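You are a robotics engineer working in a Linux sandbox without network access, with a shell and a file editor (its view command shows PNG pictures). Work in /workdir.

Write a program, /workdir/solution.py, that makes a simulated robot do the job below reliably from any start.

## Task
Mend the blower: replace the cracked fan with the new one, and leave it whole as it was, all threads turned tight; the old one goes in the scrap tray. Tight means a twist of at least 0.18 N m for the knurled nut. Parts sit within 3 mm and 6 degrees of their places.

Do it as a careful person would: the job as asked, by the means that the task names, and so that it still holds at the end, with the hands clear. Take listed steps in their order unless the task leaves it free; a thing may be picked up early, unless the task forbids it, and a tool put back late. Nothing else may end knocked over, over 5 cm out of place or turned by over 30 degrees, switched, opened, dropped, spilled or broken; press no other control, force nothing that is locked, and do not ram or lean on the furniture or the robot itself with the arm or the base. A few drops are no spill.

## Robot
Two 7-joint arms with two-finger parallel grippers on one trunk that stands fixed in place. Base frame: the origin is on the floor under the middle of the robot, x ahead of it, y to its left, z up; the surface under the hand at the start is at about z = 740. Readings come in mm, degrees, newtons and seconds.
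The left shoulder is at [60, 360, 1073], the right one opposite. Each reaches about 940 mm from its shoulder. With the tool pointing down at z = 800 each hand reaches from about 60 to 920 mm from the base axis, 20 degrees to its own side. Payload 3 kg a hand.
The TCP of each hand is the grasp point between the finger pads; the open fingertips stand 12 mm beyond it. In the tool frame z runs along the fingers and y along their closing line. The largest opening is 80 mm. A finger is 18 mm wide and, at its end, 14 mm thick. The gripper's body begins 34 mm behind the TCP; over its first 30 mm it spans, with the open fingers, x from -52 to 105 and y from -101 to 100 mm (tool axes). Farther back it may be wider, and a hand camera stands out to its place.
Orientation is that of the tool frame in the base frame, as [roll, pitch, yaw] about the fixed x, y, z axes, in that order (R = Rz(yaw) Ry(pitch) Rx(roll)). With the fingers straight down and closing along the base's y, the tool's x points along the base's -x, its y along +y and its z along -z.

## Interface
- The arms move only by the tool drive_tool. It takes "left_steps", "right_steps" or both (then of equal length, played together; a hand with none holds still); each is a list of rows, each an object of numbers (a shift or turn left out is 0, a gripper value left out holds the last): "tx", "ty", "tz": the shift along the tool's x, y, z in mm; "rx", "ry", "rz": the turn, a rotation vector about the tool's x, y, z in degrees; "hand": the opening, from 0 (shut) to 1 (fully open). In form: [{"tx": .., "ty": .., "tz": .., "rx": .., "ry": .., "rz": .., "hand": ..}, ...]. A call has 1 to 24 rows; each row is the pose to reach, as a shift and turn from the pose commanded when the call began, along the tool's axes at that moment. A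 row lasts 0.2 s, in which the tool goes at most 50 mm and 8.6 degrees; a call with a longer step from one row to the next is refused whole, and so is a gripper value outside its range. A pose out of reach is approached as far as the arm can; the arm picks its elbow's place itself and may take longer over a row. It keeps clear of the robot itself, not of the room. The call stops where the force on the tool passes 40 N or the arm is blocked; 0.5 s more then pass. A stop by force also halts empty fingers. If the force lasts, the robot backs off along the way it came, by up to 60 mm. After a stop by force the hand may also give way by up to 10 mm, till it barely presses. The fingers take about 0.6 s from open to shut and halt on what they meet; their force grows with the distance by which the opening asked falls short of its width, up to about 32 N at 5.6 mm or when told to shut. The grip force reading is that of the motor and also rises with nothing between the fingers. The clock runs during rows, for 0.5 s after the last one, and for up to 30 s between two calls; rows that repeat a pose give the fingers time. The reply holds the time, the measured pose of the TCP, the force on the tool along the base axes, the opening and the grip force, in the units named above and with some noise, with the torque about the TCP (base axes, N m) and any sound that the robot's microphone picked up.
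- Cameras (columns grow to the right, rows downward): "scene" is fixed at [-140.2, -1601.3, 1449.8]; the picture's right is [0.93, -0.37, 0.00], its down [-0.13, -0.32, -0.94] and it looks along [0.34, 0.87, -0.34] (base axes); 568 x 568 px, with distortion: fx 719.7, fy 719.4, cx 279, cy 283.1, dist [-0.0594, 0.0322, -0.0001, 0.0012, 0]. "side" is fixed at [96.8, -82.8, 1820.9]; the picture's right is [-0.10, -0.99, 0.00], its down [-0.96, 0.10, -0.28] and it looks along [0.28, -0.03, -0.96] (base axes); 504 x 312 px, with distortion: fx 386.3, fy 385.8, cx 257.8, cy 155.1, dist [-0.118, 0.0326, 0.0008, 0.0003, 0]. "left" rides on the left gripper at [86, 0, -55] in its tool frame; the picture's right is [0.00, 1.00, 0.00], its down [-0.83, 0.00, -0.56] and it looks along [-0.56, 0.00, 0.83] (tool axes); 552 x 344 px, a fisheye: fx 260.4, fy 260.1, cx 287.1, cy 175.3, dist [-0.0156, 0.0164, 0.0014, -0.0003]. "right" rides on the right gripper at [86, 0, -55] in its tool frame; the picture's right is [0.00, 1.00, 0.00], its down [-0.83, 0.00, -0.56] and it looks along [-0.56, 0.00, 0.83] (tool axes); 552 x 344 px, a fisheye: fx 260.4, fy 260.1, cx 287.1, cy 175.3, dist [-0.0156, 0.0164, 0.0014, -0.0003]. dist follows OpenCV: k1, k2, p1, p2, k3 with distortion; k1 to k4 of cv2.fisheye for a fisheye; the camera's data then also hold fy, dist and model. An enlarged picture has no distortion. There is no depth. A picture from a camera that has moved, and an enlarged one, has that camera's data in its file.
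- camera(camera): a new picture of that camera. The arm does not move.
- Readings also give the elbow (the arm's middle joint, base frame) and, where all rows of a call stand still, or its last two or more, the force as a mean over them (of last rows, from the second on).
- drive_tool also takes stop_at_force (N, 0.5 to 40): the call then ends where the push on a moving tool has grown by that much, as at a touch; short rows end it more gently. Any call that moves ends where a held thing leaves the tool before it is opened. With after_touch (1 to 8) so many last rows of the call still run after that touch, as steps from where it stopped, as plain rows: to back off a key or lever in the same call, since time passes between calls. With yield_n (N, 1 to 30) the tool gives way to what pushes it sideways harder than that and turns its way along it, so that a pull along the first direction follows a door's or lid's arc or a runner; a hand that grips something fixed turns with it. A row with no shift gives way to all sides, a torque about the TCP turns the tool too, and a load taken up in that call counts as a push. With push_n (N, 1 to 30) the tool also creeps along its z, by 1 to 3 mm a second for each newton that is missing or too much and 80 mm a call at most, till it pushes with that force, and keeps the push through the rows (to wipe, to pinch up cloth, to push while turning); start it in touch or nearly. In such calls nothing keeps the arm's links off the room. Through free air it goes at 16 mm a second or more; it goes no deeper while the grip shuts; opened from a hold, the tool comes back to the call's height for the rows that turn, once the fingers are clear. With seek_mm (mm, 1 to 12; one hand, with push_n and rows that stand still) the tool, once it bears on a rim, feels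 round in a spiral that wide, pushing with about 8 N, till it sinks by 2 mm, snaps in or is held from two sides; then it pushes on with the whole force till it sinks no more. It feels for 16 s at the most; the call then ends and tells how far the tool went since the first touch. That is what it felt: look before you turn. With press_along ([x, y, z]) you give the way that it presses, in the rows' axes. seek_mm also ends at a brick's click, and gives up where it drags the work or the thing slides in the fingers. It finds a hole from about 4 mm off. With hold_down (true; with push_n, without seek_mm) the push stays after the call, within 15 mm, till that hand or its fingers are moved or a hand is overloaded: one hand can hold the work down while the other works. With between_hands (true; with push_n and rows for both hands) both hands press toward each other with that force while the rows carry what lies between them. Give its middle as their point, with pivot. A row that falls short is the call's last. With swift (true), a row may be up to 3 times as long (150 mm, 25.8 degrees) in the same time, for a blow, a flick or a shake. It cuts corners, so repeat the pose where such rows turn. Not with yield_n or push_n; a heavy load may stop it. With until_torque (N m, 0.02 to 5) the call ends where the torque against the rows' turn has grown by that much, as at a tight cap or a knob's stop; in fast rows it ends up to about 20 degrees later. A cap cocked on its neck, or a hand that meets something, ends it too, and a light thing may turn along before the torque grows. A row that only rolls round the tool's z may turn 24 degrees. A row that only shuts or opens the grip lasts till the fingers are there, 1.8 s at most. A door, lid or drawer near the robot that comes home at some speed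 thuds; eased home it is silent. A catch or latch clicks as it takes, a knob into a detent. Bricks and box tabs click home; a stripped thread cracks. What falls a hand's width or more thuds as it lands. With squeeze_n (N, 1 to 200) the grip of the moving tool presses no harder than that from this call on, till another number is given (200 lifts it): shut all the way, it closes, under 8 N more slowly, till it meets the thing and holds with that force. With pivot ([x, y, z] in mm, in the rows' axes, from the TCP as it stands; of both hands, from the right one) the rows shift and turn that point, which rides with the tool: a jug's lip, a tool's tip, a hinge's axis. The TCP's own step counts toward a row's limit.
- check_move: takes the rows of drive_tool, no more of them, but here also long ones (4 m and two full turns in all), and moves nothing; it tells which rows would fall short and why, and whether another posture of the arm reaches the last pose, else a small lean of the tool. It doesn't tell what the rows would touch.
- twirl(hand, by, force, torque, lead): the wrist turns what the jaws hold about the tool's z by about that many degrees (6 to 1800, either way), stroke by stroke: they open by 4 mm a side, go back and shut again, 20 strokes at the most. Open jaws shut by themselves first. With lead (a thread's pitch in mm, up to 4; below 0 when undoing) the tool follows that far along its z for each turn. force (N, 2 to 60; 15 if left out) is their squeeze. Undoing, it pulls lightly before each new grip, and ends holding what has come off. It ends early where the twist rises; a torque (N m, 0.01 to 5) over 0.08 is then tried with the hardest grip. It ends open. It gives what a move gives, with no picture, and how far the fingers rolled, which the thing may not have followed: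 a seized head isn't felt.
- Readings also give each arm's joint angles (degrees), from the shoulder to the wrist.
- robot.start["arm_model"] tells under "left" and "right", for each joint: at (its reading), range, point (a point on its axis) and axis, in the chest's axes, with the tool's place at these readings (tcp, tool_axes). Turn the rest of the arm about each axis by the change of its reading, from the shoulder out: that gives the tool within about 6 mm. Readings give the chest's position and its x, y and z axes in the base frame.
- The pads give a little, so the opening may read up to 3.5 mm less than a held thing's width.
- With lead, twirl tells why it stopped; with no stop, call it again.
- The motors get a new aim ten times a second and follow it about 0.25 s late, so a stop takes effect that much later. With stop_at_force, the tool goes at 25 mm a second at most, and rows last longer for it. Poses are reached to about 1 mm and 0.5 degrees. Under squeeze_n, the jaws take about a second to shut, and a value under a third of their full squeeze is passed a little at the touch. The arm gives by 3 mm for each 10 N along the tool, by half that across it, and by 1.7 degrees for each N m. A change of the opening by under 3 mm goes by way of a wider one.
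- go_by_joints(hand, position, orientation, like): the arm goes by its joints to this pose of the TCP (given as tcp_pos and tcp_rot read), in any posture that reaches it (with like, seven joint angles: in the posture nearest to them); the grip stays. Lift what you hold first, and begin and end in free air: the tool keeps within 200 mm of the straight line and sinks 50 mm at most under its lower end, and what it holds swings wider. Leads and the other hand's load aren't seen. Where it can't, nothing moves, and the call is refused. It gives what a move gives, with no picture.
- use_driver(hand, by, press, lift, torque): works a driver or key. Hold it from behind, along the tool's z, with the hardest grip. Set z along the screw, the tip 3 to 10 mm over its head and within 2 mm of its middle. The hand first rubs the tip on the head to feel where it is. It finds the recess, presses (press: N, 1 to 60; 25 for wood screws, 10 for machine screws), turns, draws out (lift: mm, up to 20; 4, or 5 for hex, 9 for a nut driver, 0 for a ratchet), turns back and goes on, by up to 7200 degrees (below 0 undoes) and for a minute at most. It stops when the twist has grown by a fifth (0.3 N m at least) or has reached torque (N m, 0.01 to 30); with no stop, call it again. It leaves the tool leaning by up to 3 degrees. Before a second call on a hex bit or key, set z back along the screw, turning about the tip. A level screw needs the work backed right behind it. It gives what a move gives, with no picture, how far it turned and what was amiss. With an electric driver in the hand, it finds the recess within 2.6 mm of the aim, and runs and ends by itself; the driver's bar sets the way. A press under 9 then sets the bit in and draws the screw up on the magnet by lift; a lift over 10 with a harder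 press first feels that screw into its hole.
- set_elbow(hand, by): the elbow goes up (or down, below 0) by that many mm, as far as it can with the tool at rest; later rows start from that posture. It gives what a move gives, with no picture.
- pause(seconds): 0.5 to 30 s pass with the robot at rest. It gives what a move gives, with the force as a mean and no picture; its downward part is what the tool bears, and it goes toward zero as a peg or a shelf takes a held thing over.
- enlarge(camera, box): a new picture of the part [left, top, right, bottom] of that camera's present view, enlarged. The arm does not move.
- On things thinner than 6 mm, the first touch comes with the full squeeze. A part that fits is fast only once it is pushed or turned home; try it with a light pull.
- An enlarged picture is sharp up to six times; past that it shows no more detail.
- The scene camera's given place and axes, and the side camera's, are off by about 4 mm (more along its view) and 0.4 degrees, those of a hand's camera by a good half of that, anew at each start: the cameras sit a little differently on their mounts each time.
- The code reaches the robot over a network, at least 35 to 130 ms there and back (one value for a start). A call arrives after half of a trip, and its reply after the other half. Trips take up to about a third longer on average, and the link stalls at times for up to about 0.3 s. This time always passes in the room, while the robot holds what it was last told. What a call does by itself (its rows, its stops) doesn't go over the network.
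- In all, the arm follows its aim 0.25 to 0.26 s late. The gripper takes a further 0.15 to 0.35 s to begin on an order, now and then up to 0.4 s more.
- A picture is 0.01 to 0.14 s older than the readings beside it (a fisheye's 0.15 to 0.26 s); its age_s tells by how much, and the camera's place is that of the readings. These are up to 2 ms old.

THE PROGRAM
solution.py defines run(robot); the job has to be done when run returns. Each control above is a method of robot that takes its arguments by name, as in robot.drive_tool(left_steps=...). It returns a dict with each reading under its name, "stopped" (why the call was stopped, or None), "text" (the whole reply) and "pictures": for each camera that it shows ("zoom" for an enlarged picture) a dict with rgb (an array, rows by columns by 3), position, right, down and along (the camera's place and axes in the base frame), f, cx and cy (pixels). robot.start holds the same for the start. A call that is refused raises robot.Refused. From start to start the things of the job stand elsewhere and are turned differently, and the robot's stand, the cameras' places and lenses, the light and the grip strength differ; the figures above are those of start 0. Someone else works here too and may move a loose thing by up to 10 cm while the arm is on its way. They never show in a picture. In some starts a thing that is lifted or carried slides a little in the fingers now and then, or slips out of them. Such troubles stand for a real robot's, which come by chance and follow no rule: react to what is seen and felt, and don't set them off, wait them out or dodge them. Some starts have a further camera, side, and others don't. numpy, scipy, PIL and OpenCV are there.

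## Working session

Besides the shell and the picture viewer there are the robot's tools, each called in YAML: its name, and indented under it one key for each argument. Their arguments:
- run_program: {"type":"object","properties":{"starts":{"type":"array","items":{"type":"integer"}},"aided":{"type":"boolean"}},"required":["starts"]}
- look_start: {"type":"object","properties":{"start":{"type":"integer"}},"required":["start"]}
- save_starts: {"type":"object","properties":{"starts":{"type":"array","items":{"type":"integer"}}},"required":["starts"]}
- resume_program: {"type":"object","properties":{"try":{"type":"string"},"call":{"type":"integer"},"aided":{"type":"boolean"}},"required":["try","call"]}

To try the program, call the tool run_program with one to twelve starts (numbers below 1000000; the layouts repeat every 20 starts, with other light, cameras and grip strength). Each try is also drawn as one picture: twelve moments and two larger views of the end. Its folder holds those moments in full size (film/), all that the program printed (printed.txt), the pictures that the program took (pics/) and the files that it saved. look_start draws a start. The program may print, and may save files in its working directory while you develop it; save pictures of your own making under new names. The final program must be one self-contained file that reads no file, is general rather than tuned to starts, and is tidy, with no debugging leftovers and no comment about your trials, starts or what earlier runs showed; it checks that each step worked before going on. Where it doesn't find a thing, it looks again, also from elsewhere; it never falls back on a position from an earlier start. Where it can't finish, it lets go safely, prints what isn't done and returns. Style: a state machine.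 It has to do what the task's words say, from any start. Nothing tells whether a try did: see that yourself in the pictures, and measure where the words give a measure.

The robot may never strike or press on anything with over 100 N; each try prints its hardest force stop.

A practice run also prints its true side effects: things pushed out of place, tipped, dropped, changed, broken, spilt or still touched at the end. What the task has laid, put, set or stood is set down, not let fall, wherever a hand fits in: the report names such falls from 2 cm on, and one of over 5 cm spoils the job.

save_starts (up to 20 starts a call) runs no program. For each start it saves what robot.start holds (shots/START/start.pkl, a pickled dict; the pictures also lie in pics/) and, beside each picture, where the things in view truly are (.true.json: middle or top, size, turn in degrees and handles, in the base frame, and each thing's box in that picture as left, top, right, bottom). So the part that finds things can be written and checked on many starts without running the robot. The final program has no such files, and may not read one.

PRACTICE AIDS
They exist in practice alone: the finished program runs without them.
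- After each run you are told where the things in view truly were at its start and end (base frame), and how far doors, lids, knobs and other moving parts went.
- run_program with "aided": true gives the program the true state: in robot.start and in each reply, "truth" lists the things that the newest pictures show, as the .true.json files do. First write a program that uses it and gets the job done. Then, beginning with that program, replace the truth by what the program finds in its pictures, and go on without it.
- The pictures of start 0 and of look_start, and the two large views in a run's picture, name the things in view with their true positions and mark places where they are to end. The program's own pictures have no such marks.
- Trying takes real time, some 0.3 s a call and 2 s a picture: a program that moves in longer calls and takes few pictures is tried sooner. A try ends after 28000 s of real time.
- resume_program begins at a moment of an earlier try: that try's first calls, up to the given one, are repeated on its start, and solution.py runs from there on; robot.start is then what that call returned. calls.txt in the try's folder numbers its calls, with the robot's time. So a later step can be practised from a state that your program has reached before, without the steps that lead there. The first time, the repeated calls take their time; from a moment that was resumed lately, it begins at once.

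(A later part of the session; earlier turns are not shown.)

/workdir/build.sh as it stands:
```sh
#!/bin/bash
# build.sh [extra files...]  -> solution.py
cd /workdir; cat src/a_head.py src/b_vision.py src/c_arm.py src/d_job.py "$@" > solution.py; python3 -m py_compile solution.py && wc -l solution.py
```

```bash
cd /workdir; sed -n 381,733p src/d_job.py; cat dev/hooks.py dev/flip.py
```

```text
        if arm.feel(place - arm.tcp, 6.0, pace=4.0):
            raise Trouble('the fingers met something over the housing')
        arm.settle(place, yaw)
        arm.drive([{'hand': 0.0}])

    def leave_wall(self, arm, start):
        """Let go of the housing, which was gripped at start, and see where it stands."""
        self.note_blower(self.housing.top + arm.tcp - start, self.riders())
        arm.release(30.0)
        arm.move(arm.tcp + 30 * UP, pace=15.0)
        self.sight_blower(arm)

    def tip_blower(self, arm, edge):
        """Tip the blower slowly over the edge of its base that faces this way, draw it back a little, stand it up."""
        self.grip_wall(arm, -edge)
        start, pivot = arm.tcp, at_height(self.housing.top + BASE_SIDE / 2 * edge, BENCH_Z)
        turns = Rotation.from_rotvec(np.outer(range(0, 41, 2), np.cross(UP, edge)), degrees=True).as_matrix()
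        poses = [(pivot + turn @ (start - pivot), turn @ arm.axes) for turn in turns]
        arm.follow(poses[1:], stop_at_force=25.0)
        reached = round(angle_between(-arm.axes[:, 2], UP) / 2)
        arm.feel(-20 * edge, 20.0)
        back = (arm.tcp - poses[reached][0]) @ edge * edge
        arm.follow([(place + back, axes) for place, axes in poses[reached::-1] + poses[:1]])
        self.leave_wall(arm, start)

    def shift_blower(self, arm, place):
        """Draw the blower over the bench to a place."""
        shift = (place - self.housing.top) * (1, 1, 0)
        self.grip_wall(arm, shift / np.linalg.norm(shift))
        start = arm.tcp
        arm.feel(shift, 25.0, pace=4.0)
        self.leave_wall(arm, start)

    # ------------------------------------------------------------ states

    def survey(self):
        views = []
        for x, y in ((475.0, 280.0), (400.0, 400.0), (560.0, 220.0)):
            for arm in (self.left, self.right):
                self.travel(arm, np.array([x, y * arm.sign, BENCH_Z + 490]), 0.0, 12.0, opening=80.0)
            views += [self.left.look(), self.right.look()]
            middle = np.array([550.0, 0.0, 0.0])
            guard, fan = ([find(view, shape, at_height(middle, z), 600.0) for view in views]
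                          for shape, z in ((GUARD, GUARD.seat), (NEW_FAN, BENCH_Z + NEW_FAN.height)))
            tray, tray_turn = max((find_tray(view, middle, 700.0) for view in views), key=lambda seen: seen[0].support)
            if any(guard) and any(fan) and tray.support > 0.6:
                guard, fan = (likeliest(filter(None, poses)).top for poses in (guard, fan))
                self.tray = tray.top
                self.new_fan.place(fan)
                for part in (self.housing, self.old_fan, self.nut, self.guard):
                    part.place(at_height(guard, part.shape.seat))
                self.bench = BenchMap(views, guard, fan, tray.top, tray_turn)
                return 'pull_guard'
        raise Trouble('not all of them are in view')

    def pull_guard(self):
        arm = self.left
        if self.guard.lies_flat:
            return 'undo_nut'
        self.sight(arm, self.guard)
        self.note_blower(self.guard.top, (self.nut, self.old_fan))
        self.take(arm, self.guard)
        if arm.feel(20 * UP, 25.0):
            raise Trouble('the guard sticks')
        return 'park_guard'

    def park_guard(self):
        self.park(self.left)
        self.sight(self.left, self.guard)
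        return 'undo_nut'

    def undo_nut(self):
        arm = self.nut.arm
        if self.nut.lies_flat:
            return 'pull_old_fan'
        self.sight_blower(arm)
        if self.blade_turn is None:
            self.blade_turn = find_fan(arm.look(), 'tan', self.seat(OLD_FAN), 10.0)[1]
        low, high = arm.yaw_range(self.housing.top)
        self.take(arm, self.nut, low)
        for _ in range(16):
            near_end = self.nut.top[2] > NUT.seat + 4.5
            if near_end and not self.is_fast(arm, 7.0):
                return 'park_nut'
            if arm.yaw > low + 10:
                self.regrip_nut(low)
            self.turn_nut(high, until_torque=0.15 if near_end else 1.0)
        raise Trouble('the nut does not come off')

    def park_nut(self):
        self.park(self.nut.arm)
        self.sight(self.nut.arm, self.nut)
        return 'pull_old_fan'

    def pull_old_fan(self):
        self.sight(self.right, self.old_fan)
        self.take(self.right, self.old_fan)
        return 'scrap_old_fan'

    def scrap_old_fan(self):
        arm = self.right
        self.carry(arm, self.tray, self.easy_yaw(arm, self.tray + 10 * UP))
        pose, _ = find_tray(arm.look(), self.tray, 130.0)
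        if pose.support < 0.2:
            raise Trouble('the tray is not in view')
        self.tray = pose.top
        arm.move(at_height(self.tray, arm.tcp[2]))
        self.set_down(arm, at_height(self.tray, TRAY_FLOOR_Z))
        self.sight(arm, self.old_fan)
        if apart(self.old_fan.top, self.tray) > 30:
            raise Trouble('the cracked fan is not in the tray')
        return 'pick_new_fan'

    def pick_new_fan(self):
        arm = self.left
        self.sight_blower(arm)
        self.sight(arm, self.new_fan)
        if self.on_blower(self.new_fan):
            self.take(arm, self.new_fan)
            return 'seat_new_fan'
        self.new_fan.turn = find_fan(arm.look(), 'white', self.new_fan.top, 10.0)[1]
        self.take(arm, self.new_fan)
        return 'bring_new_fan'

    def bring_new_fan(self):
        yaw = wrapped(self.blade_turn - self.new_fan.turn + 30, 120.0) - 30
        self.line_up(self.left, yaw, SHAFT_TIP_Z + 5, 5.0)
        return 'seat_new_fan'

    def seat_new_fan(self):
        arm = self.left
        if not arm.feel((NEW_FAN.seat + 4 - arm.held_top[2]) * UP, 5.0):
            arm.feel(-8 * UP, 4.0, pace=0.8)
        if arm.held_top[2] > NEW_FAN.seat + 2:
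            arm.drive([{}, {}], push_n=10.0, seek_mm=4.0)
        if abs(arm.held_top[2] - NEW_FAN.seat) > 3:
            raise Trouble('the fan does not slide down the shaft')
        self.leave(arm)
        self.check_home(arm, self.new_fan, 3.5)
        return 'pick_nut'

    def pick_nut(self):
        arm = self.nut.arm
        self.sight_blower(arm)
        self.sight(arm, self.nut)
        if self.on_blower(self.nut):
            self.take(arm, self.nut, arm.yaw_range(self.housing.top)[1])
            return 'start_nut'
        self.take(arm, self.nut)
        return 'bring_nut'

    def bring_nut(self):
        arm = self.nut.arm
        self.line_up(arm, arm.yaw_range(self.housing.top)[1], SHAFT_TIP_Z + 4, 3.0)
        return 'start_nut'

    def start_nut(self):
        """A nut that is upside down finds no thread: it slides down over the shaft."""
        arm = self.nut.arm
        low, high = arm.yaw_range(self.housing.top)
        start, pitch = arm.tcp, arm.pitch
        came_over_tip = arm.held_top[2] > SHAFT_TIP_Z + NUT.height
        for _ in range(3):
            if not arm.feel((NUT.seat - 5 - arm.held_top[2]) * UP, 4.0, pace=2.0):
                raise Trouble('the nut meets nothing')
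            arm.roll(low, push_n=4.0, until_torque=0.15)
            self.nut.place(at_height(self.housing.top, arm.held_top[2]))
            is_down = self.nut.top[2] < NUT.seat + 4
            if not (is_down and came_over_tip) and self.is_fast(arm):
                return 'run_nut_down'
            if is_down:
                return 'turn_nut_over'
            arm.roll(high)
            arm.settle(start, high, pitch)
        raise Trouble('the thread does not catch')

    def run_nut_down(self):
        low, high = self.nut.arm.yaw_range(self.housing.top)
        for _ in range(14):
            self.regrip_nut(high)
            near_seat = self.nut.top[2] < NUT.seat + 3.2
            if not self.turn_nut(low, pace=12.0 if near_seat else 23.0, until_torque=0.12) and near_seat:
                return 'tighten_nut'
        raise Trouble('the nut does not come to its seat')

    def tighten_nut(self):
        arm = self.nut.arm
        self.nut.place(self.seat(NUT))
        self.regrip_nut(arm.yaw_range(self.housing.top)[1] - 100)
        reply = self.link.act('twirl', hand=arm.side, by=720.0, torque=TIGHTENING_TORQUE, lead=THREAD_PITCH, force=30.0)
        self.leave(arm)
        if 'rose to the torque' not in reply['text']:
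            raise Trouble('the twist did not rise')
        self.check_home(arm, self.nut, 3.2)
        return 'pick_guard'

    def pick_guard(self):
        arm = self.left
        if self.on_blower(self.guard):
            self.sight(arm, self.guard)
            self.take(arm, self.guard)
            return 'press_guard'
        self.sight_blower(arm)
        self.housing.turn = find_base(arm.look(), self.housing.top)
        self.sight(arm, self.guard)
        self.take(arm, self.guard)
        return 'bring_guard'

    def bring_guard(self):
        arm = self.left
        self.line_up(arm, float(np.clip(-self.guard.turn, *arm.yaw_range(self.housing.top))), RIM_Z + 4, 5.0)
        spokes = find_spokes(arm.look_closely(self.guard.top, GUARD.radius + 14), self.guard.top)
        yaw, pitch = arm.yaw + wrapped(self.housing.turn - spokes, 360 / SPOKES), arm.pitch
        arm.settle(self.guard.top - tool_axes(yaw, pitch) @ arm.hold, yaw, pitch, within=0.6)
        return 'press_guard'

    def press_guard(self):
        arm = self.left
        arm.feel((GUARD.seat - 6 - arm.held_top[2]) * UP, 10.0, pace=2.0)
        if 'snap' not in str(self.link.readings.get('heard')) and not self.is_fast(arm):
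            raise Trouble('the guard has not snapped on')
        self.leave(arm)
        self.check_home(arm, self.guard, 2.5)
        self.stand_aside(arm)
        print('The blower is mended.')
        return 'done'

    def turn_nut_over(self):
        """The hands meet fingertip to fingertip, and the other one takes the nut by its other face."""
        print('The nut is upside down; turning it over.')
        giver, taker = self.nut.arm, self.other(self.nut.arm)
        self.carry(giver, giver.tcp, -90.0 * giver.sign)
        giver.rise(OVER_ALL_Z)
        giver.move(giver.meeting_place)
        taker.move(taker.meeting_place, 0.0, opening=NUT.width + 18)
        self.hands_face = True
        giver.bank(90.0)
        taker.bank(90.0)
        giver.feel(100 * giver.axes[:, 2], 10.0, pace=5.0)
        for gap in (40.0, 0.0, 0.0):
            aim = giver.held_top + (NUT.height + NUT.grip + gap) * giver.axes[:, 2]
            if taker.feel(aim - taker.tcp, 8.0, pace=5.0):
                raise Trouble('the hands met each other')
        taker.grip(self.nut)
        giver.release(NUT.width + 18)
        self.nut.arm = taker
        self.part_hands()
        return 'bring_nut'

    def recover(self):
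        """After trouble: empty the hand and find the step's part again."""
        if not self.step.part:
            return self.step.again
        part = getattr(self, self.step.part)
        self.part_hands()
        self.let_go(part.arm)
        part.arm.unwind()
        riders = self.riders()
        self.track_down(part.arm, part)
        if part.tilt < 2.5 and abs(part.top[2] - part.shape.seat) < 2.5:
            self.note_blower(part.top, riders)
        if part is self.nut and apart(part.top, part.arm.shoulder) > Arm.REACH[1]:
            self.stand_aside(part.arm)
            part.arm = self.left if part.top[1] > 0 else self.right
        distance = apart(part.top, self.housing.top)
        if part is self.nut and (part.tilt > 80 or part.top[2] < UNDER_RING_Z):
            if distance < self.room_for_nut() - 8:
                return 'free_nut'
            if part.tilt > 80:
                return 'topple_nut'
        in_the_open = part.lies_flat and distance > 190 and self.blower_home is None
        return self.step.again if in_the_open or self.on_blower(part) else 'put_straight'

    def room_for_nut(self):
        """How far from the blower's axis a nut on the bench must lie for the hand to get at it."""
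        return (160.0 if self.nut.lies_flat else 180.0) + 20.0 * min(self.vain_reaches, 3)

    def free_nut(self):
        """Tip a nut out of the blower, or draw the blower away from a nut that lies beside it."""
        arm = self.right
        self.sight_blower(arm)
        self.hover(arm, at_height(self.housing.top, LOOKOUT_Z), over=0.0)
        self.housing.turn = find_base(arm.look(), self.housing.top)
        edges = [heading(self.housing.turn + quarter) for quarter in range(0, 360, 90)]
        way = (self.nut.top - self.housing.top) * (1, 1, 0)
        edge = max(edges, key=way.dot)
        if self.blower_home is None:
            self.blower_home = self.housing.top
        if way @ edge > BASE_SIDE / 2 + 8:
            self.shift_blower(arm, self.nut.top - way * self.room_for_nut() / np.linalg.norm(way))
            return 'recover'
        if way @ edge < BASE_SIDE / 2 - 12:
            downhill = np.cross(UP, way) if self.nut.top[2] > UNDER_RING_Z else way
            edge = max(edges, key=lambda side: side @ (downhill - (0, 30, 0))
                       - 200 * sum(side @ tried > 0.8 for tried in self.tipped_over))
        self.tipped_over.append(edge)
        self.nut.place(self.nut.top + (BASE_SIDE / 2 - way @ edge) * edge)
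        self.tip_blower(arm, edge)
        return 'recover'

    def topple_nut(self):
        """Push over a nut that stands on its edge: away from the blower, or after a vain try from the next side."""
        arm, nut = self.nut.arm, self.nut
        away = turned('z', 90 * self.vain_reaches) @ nut.axis * np.sign(nut.axis @ (nut.top - self.housing.top))
        self.vain_reaches += 1
        start = at_height(nut.top - 28 * away, BENCH_Z + 36)
        yaw = self.easy_yaw(arm, start)
        self.travel(arm, start + 30 * UP, yaw, opening=0.0)
        if arm.feel(start - arm.tcp, 6.0, pace=4.0) or arm.feel(32 * away, 6.0):
            raise Trouble('the fingers met something beside the nut')
        self.vain_reaches = 0
        return 'recover'

    def put_straight(self):
        """Take a part that lies awkwardly, as nearly along its axis as there is room for, and lay it flat."""
        part = getattr(self, self.step.part)
        arm = part.arm
        self.vain_reaches += 1
        yaw, pitch = self.bench.best_stance(arm, part.top, self.housing.top, part.axis, range(-15, 46, 5))
        self.travel(arm, at_height(part.top, LOOKOUT_Z), yaw, pitch)
        self.take(arm, part, yaw, pitch, standoff=50.0)
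        self.vain_reaches = 0
        self.park(arm)
        self.sight(arm, part)
        self.tipped_over.clear()
        return self.step.again if self.blower_home is None else 'return_blower'

    def return_blower(self):
        self.sight_blower(self.right)
        if apart(self.housing.top, self.blower_home) > 15:
            self.shift_blower(self.right, self.blower_home)
        if apart(self.housing.top, self.blower_home) > 25:
            raise Trouble('the blower is not back in its place')
        self.blower_home = None
        return self.step.again

    def give_up(self):
        arms = (self.left, self.right)
        chores = [self.part_hands] + [partial(chore, arm) for arm in arms for chore in (self.let_go, self.lower_away)]
        if self.blower_home is not None:
            chores.append(self.return_blower)
        for chore in chores + [partial(self.stand_aside, arm) for arm in arms]:
            try:
                chore()
            except Trouble as trouble:
                print(f'Could not clear up: {trouble}.')
        steps = list(self.STEPS.values())
        print('Not done:', '; '.join(step.aim for step in steps[steps.index(self.step):]) + '.')
        return 'done'


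def run(robot):
    Job(robot).run()


# ===== development hooks =====
import pickle as _pk, sys as _sys, io as _io, os as _os
np.set_printoptions(precision=1, suppress=True, linewidth=250)
_log = open('log.txt', 'w')
def LOG(*a): print(*a, file=_log, flush=True)
_print = print
def print(*a, **k):
    _print(*a, **k)
    if 'file' not in k: _print('>>>', *a, file=_log, flush=True)
_S = {'n': 0, 'truth': {}, 'state': '', 'job': None}
_NAMES = {'housing': 'fan housing', 'guard': 'fan guard', 'nut': 'knurled nut', 'new fan': 'fan', 'cracked fan': 'cracked fan'}
def _top(t):
    xy = t['handles'][0] if 'handles' in t else t['centre']
    return np.array([xy[0], xy[1], t['foot_top_z'][1]])
class _Spy:
    def __init__(s, robot): s.r = robot; s.start = robot.start; s.Refused = robot.Refused
    def __getattr__(s, name):
        def call(**kw):
            o = getattr(s.r, name)(**kw)
            for t in o.get('truth') or []: _S['truth'][t['name']] = t
            if name not in ('camera', 'enlarge'):
                side = kw.get('hand') or ('left' if 'left_steps' in kw else 'right' if 'right_steps' in kw else _S.get('side', 'left')); _S['side'] = side
                rows = kw.get(side + '_steps', [])
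                ls = o['text'].split('\n'); k = [i for i, l in enumerate(ls) if l.startswith('chest axes')]
                LOG('   %.1f %s %s n%d %s' % (o['clock'], side[0], name[:5], len(rows), {a: b for a, b in kw.items() if 'steps' not in a and a != 'hand'} or ''), o[side+'_tcp_pos'], o[side+'_tcp_rot'], 'F', o[side+'_contact_force'], 'T', o[side+'_ft_torque'][2], 'w', o[side+'_gripper_width'], o[side+'_gripper_force'], 'J', [round(a) for a in o[side+'_joint angles']], ' | '.join(ls[k[0]+1:])[:200] if k else '')
            return o
        return call
_vinit = View.__init__
def _v(s, *a):
    _vinit(s, *a); _S['n'] += 1; s.n = _S['n']
    p = dict(s.picture); p['rgb'] = cv2.imencode('.png', p['rgb'][..., ::-1])[1]
    _pk.dump(dict(picture=p, tcp=s.tcp, tool=s.tool, opening=s.opening, mount=s.mount.copy(), truth=dict(_S['truth']), state=_S['state'], caller=_sys._getframe(2).f_code.co_name), open('v%03d.pkl' % s.n, 'wb'))
View.__init__ = _v
def _err(shape, pose):
    t = _S['truth'].get(_NAMES[shape.name])
    return '' if t is None else 'err %s tilt %s yaw %s' % (pose.top - _top(t), t['tilt'], t['yaw'])
_measure, _find = measure, find
def measure(view, shape, *a, **k):
    p = _measure(view, shape, *a, **k)
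    LOG('  MEASURE v%d' % view.n, shape.name, p.top, 'axis', p.axis[:2]*57.3, 'sup %.2f' % p.support, 'intool', (p.top-view.tcp)@view.tool, _err(shape, p))
    with open('meas.pkl', 'ab') as f: _pk.dump((view.n, shape.name, tuple(p)), f)
    return p
def find(view, shape, *a, **k):
    p = _find(view, shape, *a, **k)
    LOG('  FIND v%d' % view.n, shape.name, *((p.top, 'sup %.2f' % p.support, _err(shape, p)) if p else ('none',)))
    return p
_fa = find_askew
def find_askew(views, shape, *a):
    import time; t0 = time.time()
    p = _fa(views, shape, *a)
    LOG('  ASKEW', [v.n for v in views], shape.name, *((p.top, 'tilt %.0f az %.0f' % (angle_between(p.axis, UP), math.degrees(math.atan2(p.axis[1], p.axis[0]))), 'sup %.2f' % p.support) if p else ('none',)), _S['truth'].get(_NAMES[shape.name]), '%.0fs' % (time.time() - t0))
    return p
def _wrap(name):
    f = getattr(Job, name)
    def g(s):
        _S['state'] = name
        LOG('STATE', name, s.link.readings['clock'], '| ' + '; '.join('%s %s %s %s' % (n, _top(t), t['yaw'], t['tilt']) for n, t in _S['truth'].items() if n in _NAMES.values()), '| mounts', np.round(s.left.mount, 2).tolist(), np.round(s.right.mount, 2).tolist())
        if name == STOP_AT: raise SystemExit
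        return f(s)
    setattr(Job, name, g)
for _n in [*Job.STEPS, 'turn_nut_over', 'recover', 'put_straight', 'free_nut', 'topple_nut', 'return_blower', 'give_up']: _wrap(_n)

STOP_AT = None
def run(robot):
    try: Job(_Spy(robot)).run()
    except SystemExit: pass
_fl = find_loose_nut
def find_loose_nut(views, *a):
    p = _fl(views, *a); t = _S['truth'].get('knurled nut') or {}
    LOG('  LOOSE', [v.n for v in views], p.top, 'dir %.0f' % math.degrees(math.atan2(p.axis[1], p.axis[0])), 'sup %.2f' % p.support, t.get('centre'), t.get('yaw'), t.get('tilt'), t.get('size'))
    return p
_fb, _fs = find_base, find_spokes
def find_base(view, m):
    a = _fb(view, m); LOG('  BASE v%d' % view.n, a); return a
def find_spokes(view, m):
    a = _fs(view, m); LOG('  SPOKES v%d %.1f' % (view.n, a)); return a

# ===== practice: turn the nut over right after it has come off; mostly the left hand undoes it, so that the right finds it flipped =====
_pn0, _un0 = Job.park_nut, Job.undo_nut
def _un(s):
    if not _S.get('chosen'):
        _S['chosen'] = True
        if int(s.housing.top[0]) % 4:
            s.sight_blower(s.right); s.nut.arm = s.left
    return _un0(s)
def _pn(s):
    if not _S.get('flipped'):
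        _S['flipped'] = True
        LOG('INJECT flip', s.nut.arm.side); s.turn_nut_over()
    return _pn0(s)
Job.park_nut, Job.undo_nut = _pn, _un
```

```bash
cd /workdir; ./build.sh dev/hooks.py dev/flip.py; df -h /workdir | tail -1
```

```text
1564 solution.py
/dev/vda        252G  6.8G   75G   9% /
```

run_program:
  starts: [181,185,190,194,197,203]
  aided: true

```text
start 181: the program ran to its end; ended at 619 s after 325 calls; force stops 0; side effects: none; picture: runs/052_start181/film.png
truly, at the start (base frame, mm): fan housing middle [445.0, 58.0, 796.0], turned -61.0 degrees; fan middle [509.0, 408.0, 758.0], turned 29.0 degrees; knurled nut middle [445.0, 58.0, 839.0], turned -61.0 degrees; fan guard middle [445.0, 58.0, 858.0], turned -61.0 degrees; cracked fan middle [442.0, 54.0, 814.0], turned -61.0 degrees; scrap top [466.0, -334.0, 744.0], turned -119.0 degrees; scrap tray middle [466.0, -334.0, 755.0], turned -119.0 degrees; leaflet middle [797.0, -60.0, 873.0], turned -96.0 degrees
truly, at the end (base frame, mm): fan housing middle [442.0, 61.0, 796.0], turned -63.0 degrees; fan middle [438.0, 58.0, 814.0], turned -84.0 degrees; knurled nut middle [442.0, 61.0, 839.0], turned -116.0 degrees; fan guard middle [442.0, 61.0, 858.0], turned -64.0 degrees; cracked fan middle [462.0, -337.0, 762.0], turned -65.0 degrees; scrap top [466.0, -334.0, 744.0], turned -119.0 degrees; scrap tray middle [466.0, -334.0, 755.0], turned -119.0 degrees
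The nut is upside down; turning it over.
Could not bring the new fan to the shaft: the new fan has left the fingers.
The nut is upside down; turning it over.
The blower is mended.

start 185: the program ran to its end; ended at 609 s after 330 calls; force stops 0; side effects: none; picture: runs/052_start185/film.png
truly, at the start (base frame, mm): fan housing middle [443.0, -81.0, 796.0], turned -141.0 degrees; fan middle [606.0, 186.0, 758.0], turned -96.0 degrees; knurled nut middle [443.0, -81.0, 839.0], turned -141.0 degrees; fan guard middle [443.0, -81.0, 858.0], turned -141.0 degrees; cracked fan middle [439.0, -79.0, 814.0], turned -141.0 degrees; scrap top [478.0, -397.0, 744.0], turned -123.0 degrees; scrap tray middle [478.0, -397.0, 755.0], turned -123.0 degrees; leaflet middle [769.0, -158.0, 873.0], turned -91.0 degrees
truly, at the end (base frame, mm): fan housing middle [441.0, -82.0, 796.0], turned -142.0 degrees; fan middle [441.0, -77.0, 814.0], turned 164.0 degrees; knurled nut middle [441.0, -82.0, 839.0], turned 151.0 degrees; fan guard middle [441.0, -82.0, 858.0], turned -141.0 degrees; cracked fan middle [471.0, -393.0, 762.0], turned -145.0 degrees; scrap top [478.0, -397.0, 744.0], turned -123.0 degrees; scrap tray middle [478.0, -397.0, 755.0], turned -123.0 degrees
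The nut is upside down; turning it over.
Could not lay the cracked fan in the scrap tray: the cracked fan has left the fingers.
The nut is upside down; turning it over.
The blower is mended.

start 190: the program ran to its end; ended at 823 s after 583 calls; force stops 1, the hardest at 40 N; side effects: fu nut on the floor; picture: runs/052_start190/film.png
truly, at the start (base frame, mm): fan housing middle [412.0, -124.0, 796.0], turned -87.0 degrees; fan middle [521.0, 149.0, 758.0], turned 88.0 degrees; knurled nut middle [412.0, -124.0, 839.0], turned -87.0 degrees; fan guard middle [412.0, -124.0, 858.0], turned -87.0 degrees; cracked fan middle [408.0, -126.0, 814.0], turned -87.0 degrees; scrap top [410.0, -491.0, 744.0], turned -114.0 degrees; leaflet middle [724.0, -255.0, 873.0], turned -103.0 degrees; scrap tray middle [410.0, -491.0, 755.0], turned -114.0 degrees
truly, at the end (base frame, mm): fan housing middle [412.0, -123.0, 796.0], turned -89.0 degrees; fan middle [412.0, -128.0, 814.0], turned -23.0 degrees; fan guard middle [734.0, 246.0, 754.0], turned -88.0 degrees; cracked fan middle [404.0, -492.0, 762.0], turned -85.0 degrees; scrap top [410.0, -491.0, 744.0], turned -114.0 degrees; scrap tray middle [410.0, -491.0, 755.0], turned -114.0 degrees; leaflet middle [724.0, -255.0, 873.0], turned -103.0 degrees
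The nut is upside down; turning it over.
The nut is upside down; turning it over.
Could not start the nut on its thread: the nut has left the fingers.
Could not start the nut on its thread: the left hand fell short of its aim.
Could not start the nut on its thread: the left hand fell short of its aim.
Could not start the nut on its thread: the left hand fell short of its aim.
Could not start the nut on its thread: the left hand fell short of its aim.
Could not start the nut on its thread: the left hand fell short of its aim.
Could not start the nut on its thread: the left hand fell short of its aim.
Could not start the nut on its thread: the left hand fell short of its aim.
Could not start the nut on its thread: the left hand fell short of its aim.
Could not start the nut on its thread: the left hand fell short of its aim.
Could not start the nut on its thread: the left hand fell short of its aim.
Could not start the nut on its thread: the left hand fell short of its aim.
Could not start the nut on its thread: the left hand fell short of its aim.
Could not start the nut on its thread: the left hand fell short of its aim.
Could not start the nut on its thread: the left hand fell short of its aim.
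Could not start the nut on its thread: the left hand fell short of its aim.
Could not start the nut on its thread: the left hand fell short of its aim.
Could not start the nut on its thread: the left hand fell short of its aim.
Could not start the nut on its thread: the left hand fell short of its aim.
Not done: start the nut on its thread; run the nut down; tighten the nut; pick up the guard; bring the guard to the housing; press the guard on.

start 194: the program ran to its end; ended at 583 s after 306 calls; force stops 0; side effects: none; picture: runs/052_start194/film.png
truly, at the start (base frame, mm): fan housing middle [494.0, 74.0, 796.0], turned -48.0 degrees; fan middle [589.0, 406.0, 758.0], turned -71.0 degrees; knurled nut middle [494.0, 74.0, 839.0], turned -48.0 degrees; fan guard middle [494.0, 74.0, 858.0], turned -48.0 degrees; cracked fan middle [492.0, 69.0, 814.0], turned -48.0 degrees; scrap top [651.0, -246.0, 744.0], turned -88.0 degrees; scrap tray middle [651.0, -246.0, 755.0], turned -88.0 degrees; leaflet middle [865.0, 172.0, 873.0], turned -88.0 degrees
truly, at the end (base frame, mm): fan housing middle [491.0, 73.0, 796.0], turned -50.0 degrees; fan middle [490.0, 78.0, 814.0], turned 174.0 degrees; knurled nut middle [491.0, 73.0, 839.0], turned -113.0 degrees; fan guard middle [491.0, 73.0, 858.0], turned -50.0 degrees; cracked fan middle [650.0, -251.0, 762.0], turned -49.0 degrees; scrap top [651.0, -246.0, 744.0], turned -88.0 degrees
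The nut is upside down; turning it over.
The nut is upside down; turning it over.
The blower is mended.

start 197: the program ran to its end; ended at 581 s after 318 calls; force stops 0; side effects: none; picture: runs/052_start197/film.png
truly, at the start (base frame, mm): fan housing middle [462.0, -23.0, 796.0], turned -83.0 degrees; fan middle [677.0, 200.0, 758.0], turned -5.0 degrees; knurled nut middle [462.0, -23.0, 839.0], turned -83.0 degrees; fan guard middle [462.0, -23.0, 858.0], turned -83.0 degrees; cracked fan middle [457.0, -26.0, 814.0], turned -83.0 degrees; scrap top [486.0, -279.0, 744.0], turned -93.0 degrees; scrap tray middle [486.0, -279.0, 755.0], turned -93.0 degrees; leaflet middle [757.0, -237.0, 873.0], turned -98.0 degrees
truly, at the end (base frame, mm): fan housing middle [461.0, -22.0, 796.0], turned -84.0 degrees; fan middle [460.0, -16.0, 814.0], turned 174.0 degrees; knurled nut middle [461.0, -22.0, 839.0], turned -166.0 degrees; fan guard middle [461.0, -22.0, 858.0], turned -83.0 degrees; cracked fan middle [476.0, -282.0, 762.0], turned -83.0 degrees; scrap top [486.0, -279.0, 744.0], turned -93.0 degrees; scrap tray middle [486.0, -279.0, 755.0], turned -93.0 degrees
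The nut is upside down; turning it over.
The nut is upside down; turning it over.
The blower is mended.

start 203: the program ran to its end; ended at 598 s after 330 calls; force stops 0; side effects: none; picture: runs/052_start203/film.png
truly, at the start (base frame, mm): fan housing middle [635.0, -44.0, 796.0], turned -66.0 degrees; fan middle [691.0, 288.0, 758.0], turned 170.0 degrees; knurled nut middle [635.0, -44.0, 839.0], turned -66.0 degrees; fan guard middle [635.0, -44.0, 858.0], turned -66.0 degrees; cracked fan middle [632.0, -48.0, 814.0], turned -66.0 degrees; scrap top [503.0, -381.0, 744.0], turned -93.0 degrees; scrap tray middle [503.0, -381.0, 755.0], turned -93.0 degrees
truly, at the end (base frame, mm): fan housing middle [633.0, -44.0, 796.0], turned -66.0 degrees; fan middle [639.0, -43.0, 814.0], turned 79.0 degrees; knurled nut middle [633.0, -44.0, 839.0], turned -95.0 degrees; fan guard middle [633.0, -44.0, 858.0], turned -66.0 degrees; cracked fan middle [496.0, -385.0, 762.0], turned -66.0 degrees; scrap top [503.0, -381.0, 744.0], turned -93.0 degrees; scrap tray middle [503.0, -381.0, 755.0], turned -93.0 degrees
The nut is upside down; turning it over.
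The nut is upside down; turning it over.
The blower is mended.
```

```bash
cd /workdir; f=runs/052_start190/log.txt; ls runs/052_start190 | head -5; grep -n "STATE\|>>>" $f | cut -c1-110 | head -40
```

```text
calls.txt
film
film.png
log.txt
meas.pkl
1:STATE survey 0.0 |  | mounts [0.0, 0.0, 0.0, 0.0, 0.0, 0.0] [0.0, 0.0, 0.0, 0.0, 0.0, 0.0]
9:STATE pull_guard 6.2 | fan housing [ 412. -124.  852.] -87.0 0; fan [516. 147. 776.] 88.0 0; knurled nut [ 4
32:STATE park_guard 41.0 | fan housing [ 412. -124.  852.] -87.0 0; fan [516. 147. 776.] 88.0 0; knurled nut [
41:STATE undo_nut 56.0 | fan housing [ 412. -124.  852.] -87.0 0; fan [516. 147. 776.] 88.0 0; knurled nut [ 4
105:STATE turn_nut_over 166.0 | fan housing [ 412. -124.  852.] -87.0 0; fan [516. 147. 776.] 88.0 0; knurled 
106:>>> The nut is upside down; turning it over.
130:STATE park_nut 238.8 | fan housing [ 412. -124.  852.] -87.0 0; fan [516. 147. 776.] 88.0 0; knurled nut [
138:STATE pull_old_fan 250.5 | fan housing [ 412. -124.  852.] -87.0 0; fan [516. 147. 776.] 88.0 0; knurled n
148:STATE scrap_old_fan 266.4 | fan housing [ 412. -124.  852.] -87.0 0; fan [516. 147. 776.] 88.0 0; knurled 
158:STATE pick_new_fan 283.7 | fan housing [ 412. -124.  852.] -87.0 0; fan [516. 147. 776.] 88.0 0; knurled n
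170:STATE bring_new_fan 302.7 | fan housing [ 412. -124.  852.] -87.0 0; fan [516. 147. 776.] 88.0 0; knurled 
178:STATE seat_new_fan 313.7 | fan housing [ 412. -124.  852.] -87.0 0; fan [516. 147. 776.] 88.0 0; knurled n
188:STATE pick_nut 343.2 | fan housing [ 412. -124.  852.] -87.0 0; fan [516. 147. 776.] 88.0 0; knurled nut [
203:STATE bring_nut 358.3 | fan housing [ 410. -123.  852.] -87.0 0; fan [ 411. -123.  832.] 32.0 0; knurled n
212:STATE start_nut 369.3 | fan housing [ 410. -123.  852.] -87.0 0; fan [ 411. -123.  832.] 32.0 0; knurled n
215:STATE turn_nut_over 375.1 | fan housing [ 410. -122.  852.] -87.0 0; fan [ 409. -123.  832.] -21.0 0; knur
216:>>> The nut is upside down; turning it over.
225:>>> Could not start the nut on its thread: the nut has left the fingers.
226:STATE recover 395.1 | fan housing [ 410. -122.  852.] -87.0 0; fan [ 409. -123.  832.] -21.0 0; knurled nu
250:STATE free_nut 423.7 | fan housing [ 410. -122.  852.] -87.0 0; fan [ 409. -123.  832.] -21.0 0; knurled n
270:STATE recover 461.8 | fan housing [ 407. -100.  852.] -88.0 0; fan [ 407. -100.  832.] -22.0 0; knurled nu
293:>>> Could not start the nut on its thread: the left hand fell short of its aim.
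294:STATE recover 489.8 | fan housing [ 407. -100.  852.] -88.0 0; fan [ 407. -100.  832.] -22.0 0; knurled nu
313:>>> Could not start the nut on its thread: the left hand fell short of its aim.
314:STATE recover 507.5 | fan housing [ 407. -100.  852.] -88.0 0; fan [ 407. -100.  832.] -22.0 0; knurled nu
334:>>> Could not start the nut on its thread: the left hand fell short of its aim.
335:STATE recover 526.0 | fan housing [ 407. -100.  852.] -88.0 0; fan [ 407. -100.  832.] -22.0 0; knurled nu
354:>>> Could not start the nut on its thread: the left hand fell short of its aim.
355:STATE recover 543.6 | fan housing [ 407. -100.  852.] -88.0 0; fan [ 407. -100.  832.] -22.0 0; knurled nu
374:>>> Could not start the nut on its thread: the left hand fell short of its aim.
375:STATE recover 561.1 | fan housing [ 407. -100.  852.] -88.0 0; fan [ 407. -100.  832.] -22.0 0; knurled nu
394:>>> Could not start the nut on its thread: the left hand fell short of its aim.
395:STATE recover 578.7 | fan housing [ 407. -100.  852.] -88.0 0; fan [ 407. -100.  832.] -22.0 0; knurled nu
414:>>> Could not start the nut on its thread: the left hand fell short of its aim.
415:STATE recover 596.3 | fan housing [ 407. -100.  852.] -88.0 0; fan [ 407. -100.  832.] -22.0 0; knurled nu
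434:>>> Could not start the nut on its thread: the left hand fell short of its aim.
435:STATE recover 613.8 | fan housing [ 407. -100.  852.] -88.0 0; fan [ 407. -100.  832.] -22.0 0; knurled nu
454:>>> Could not start the nut on its thread: the left hand fell short of its aim.
455:STATE recover 631.2 | fan housing [ 407. -100.  852.] -88.0 0; fan [ 407. -100.  832.] -22.0 0; knurled nu
474:>>> Could not start the nut on its thread: the left hand fell short of its aim.
```

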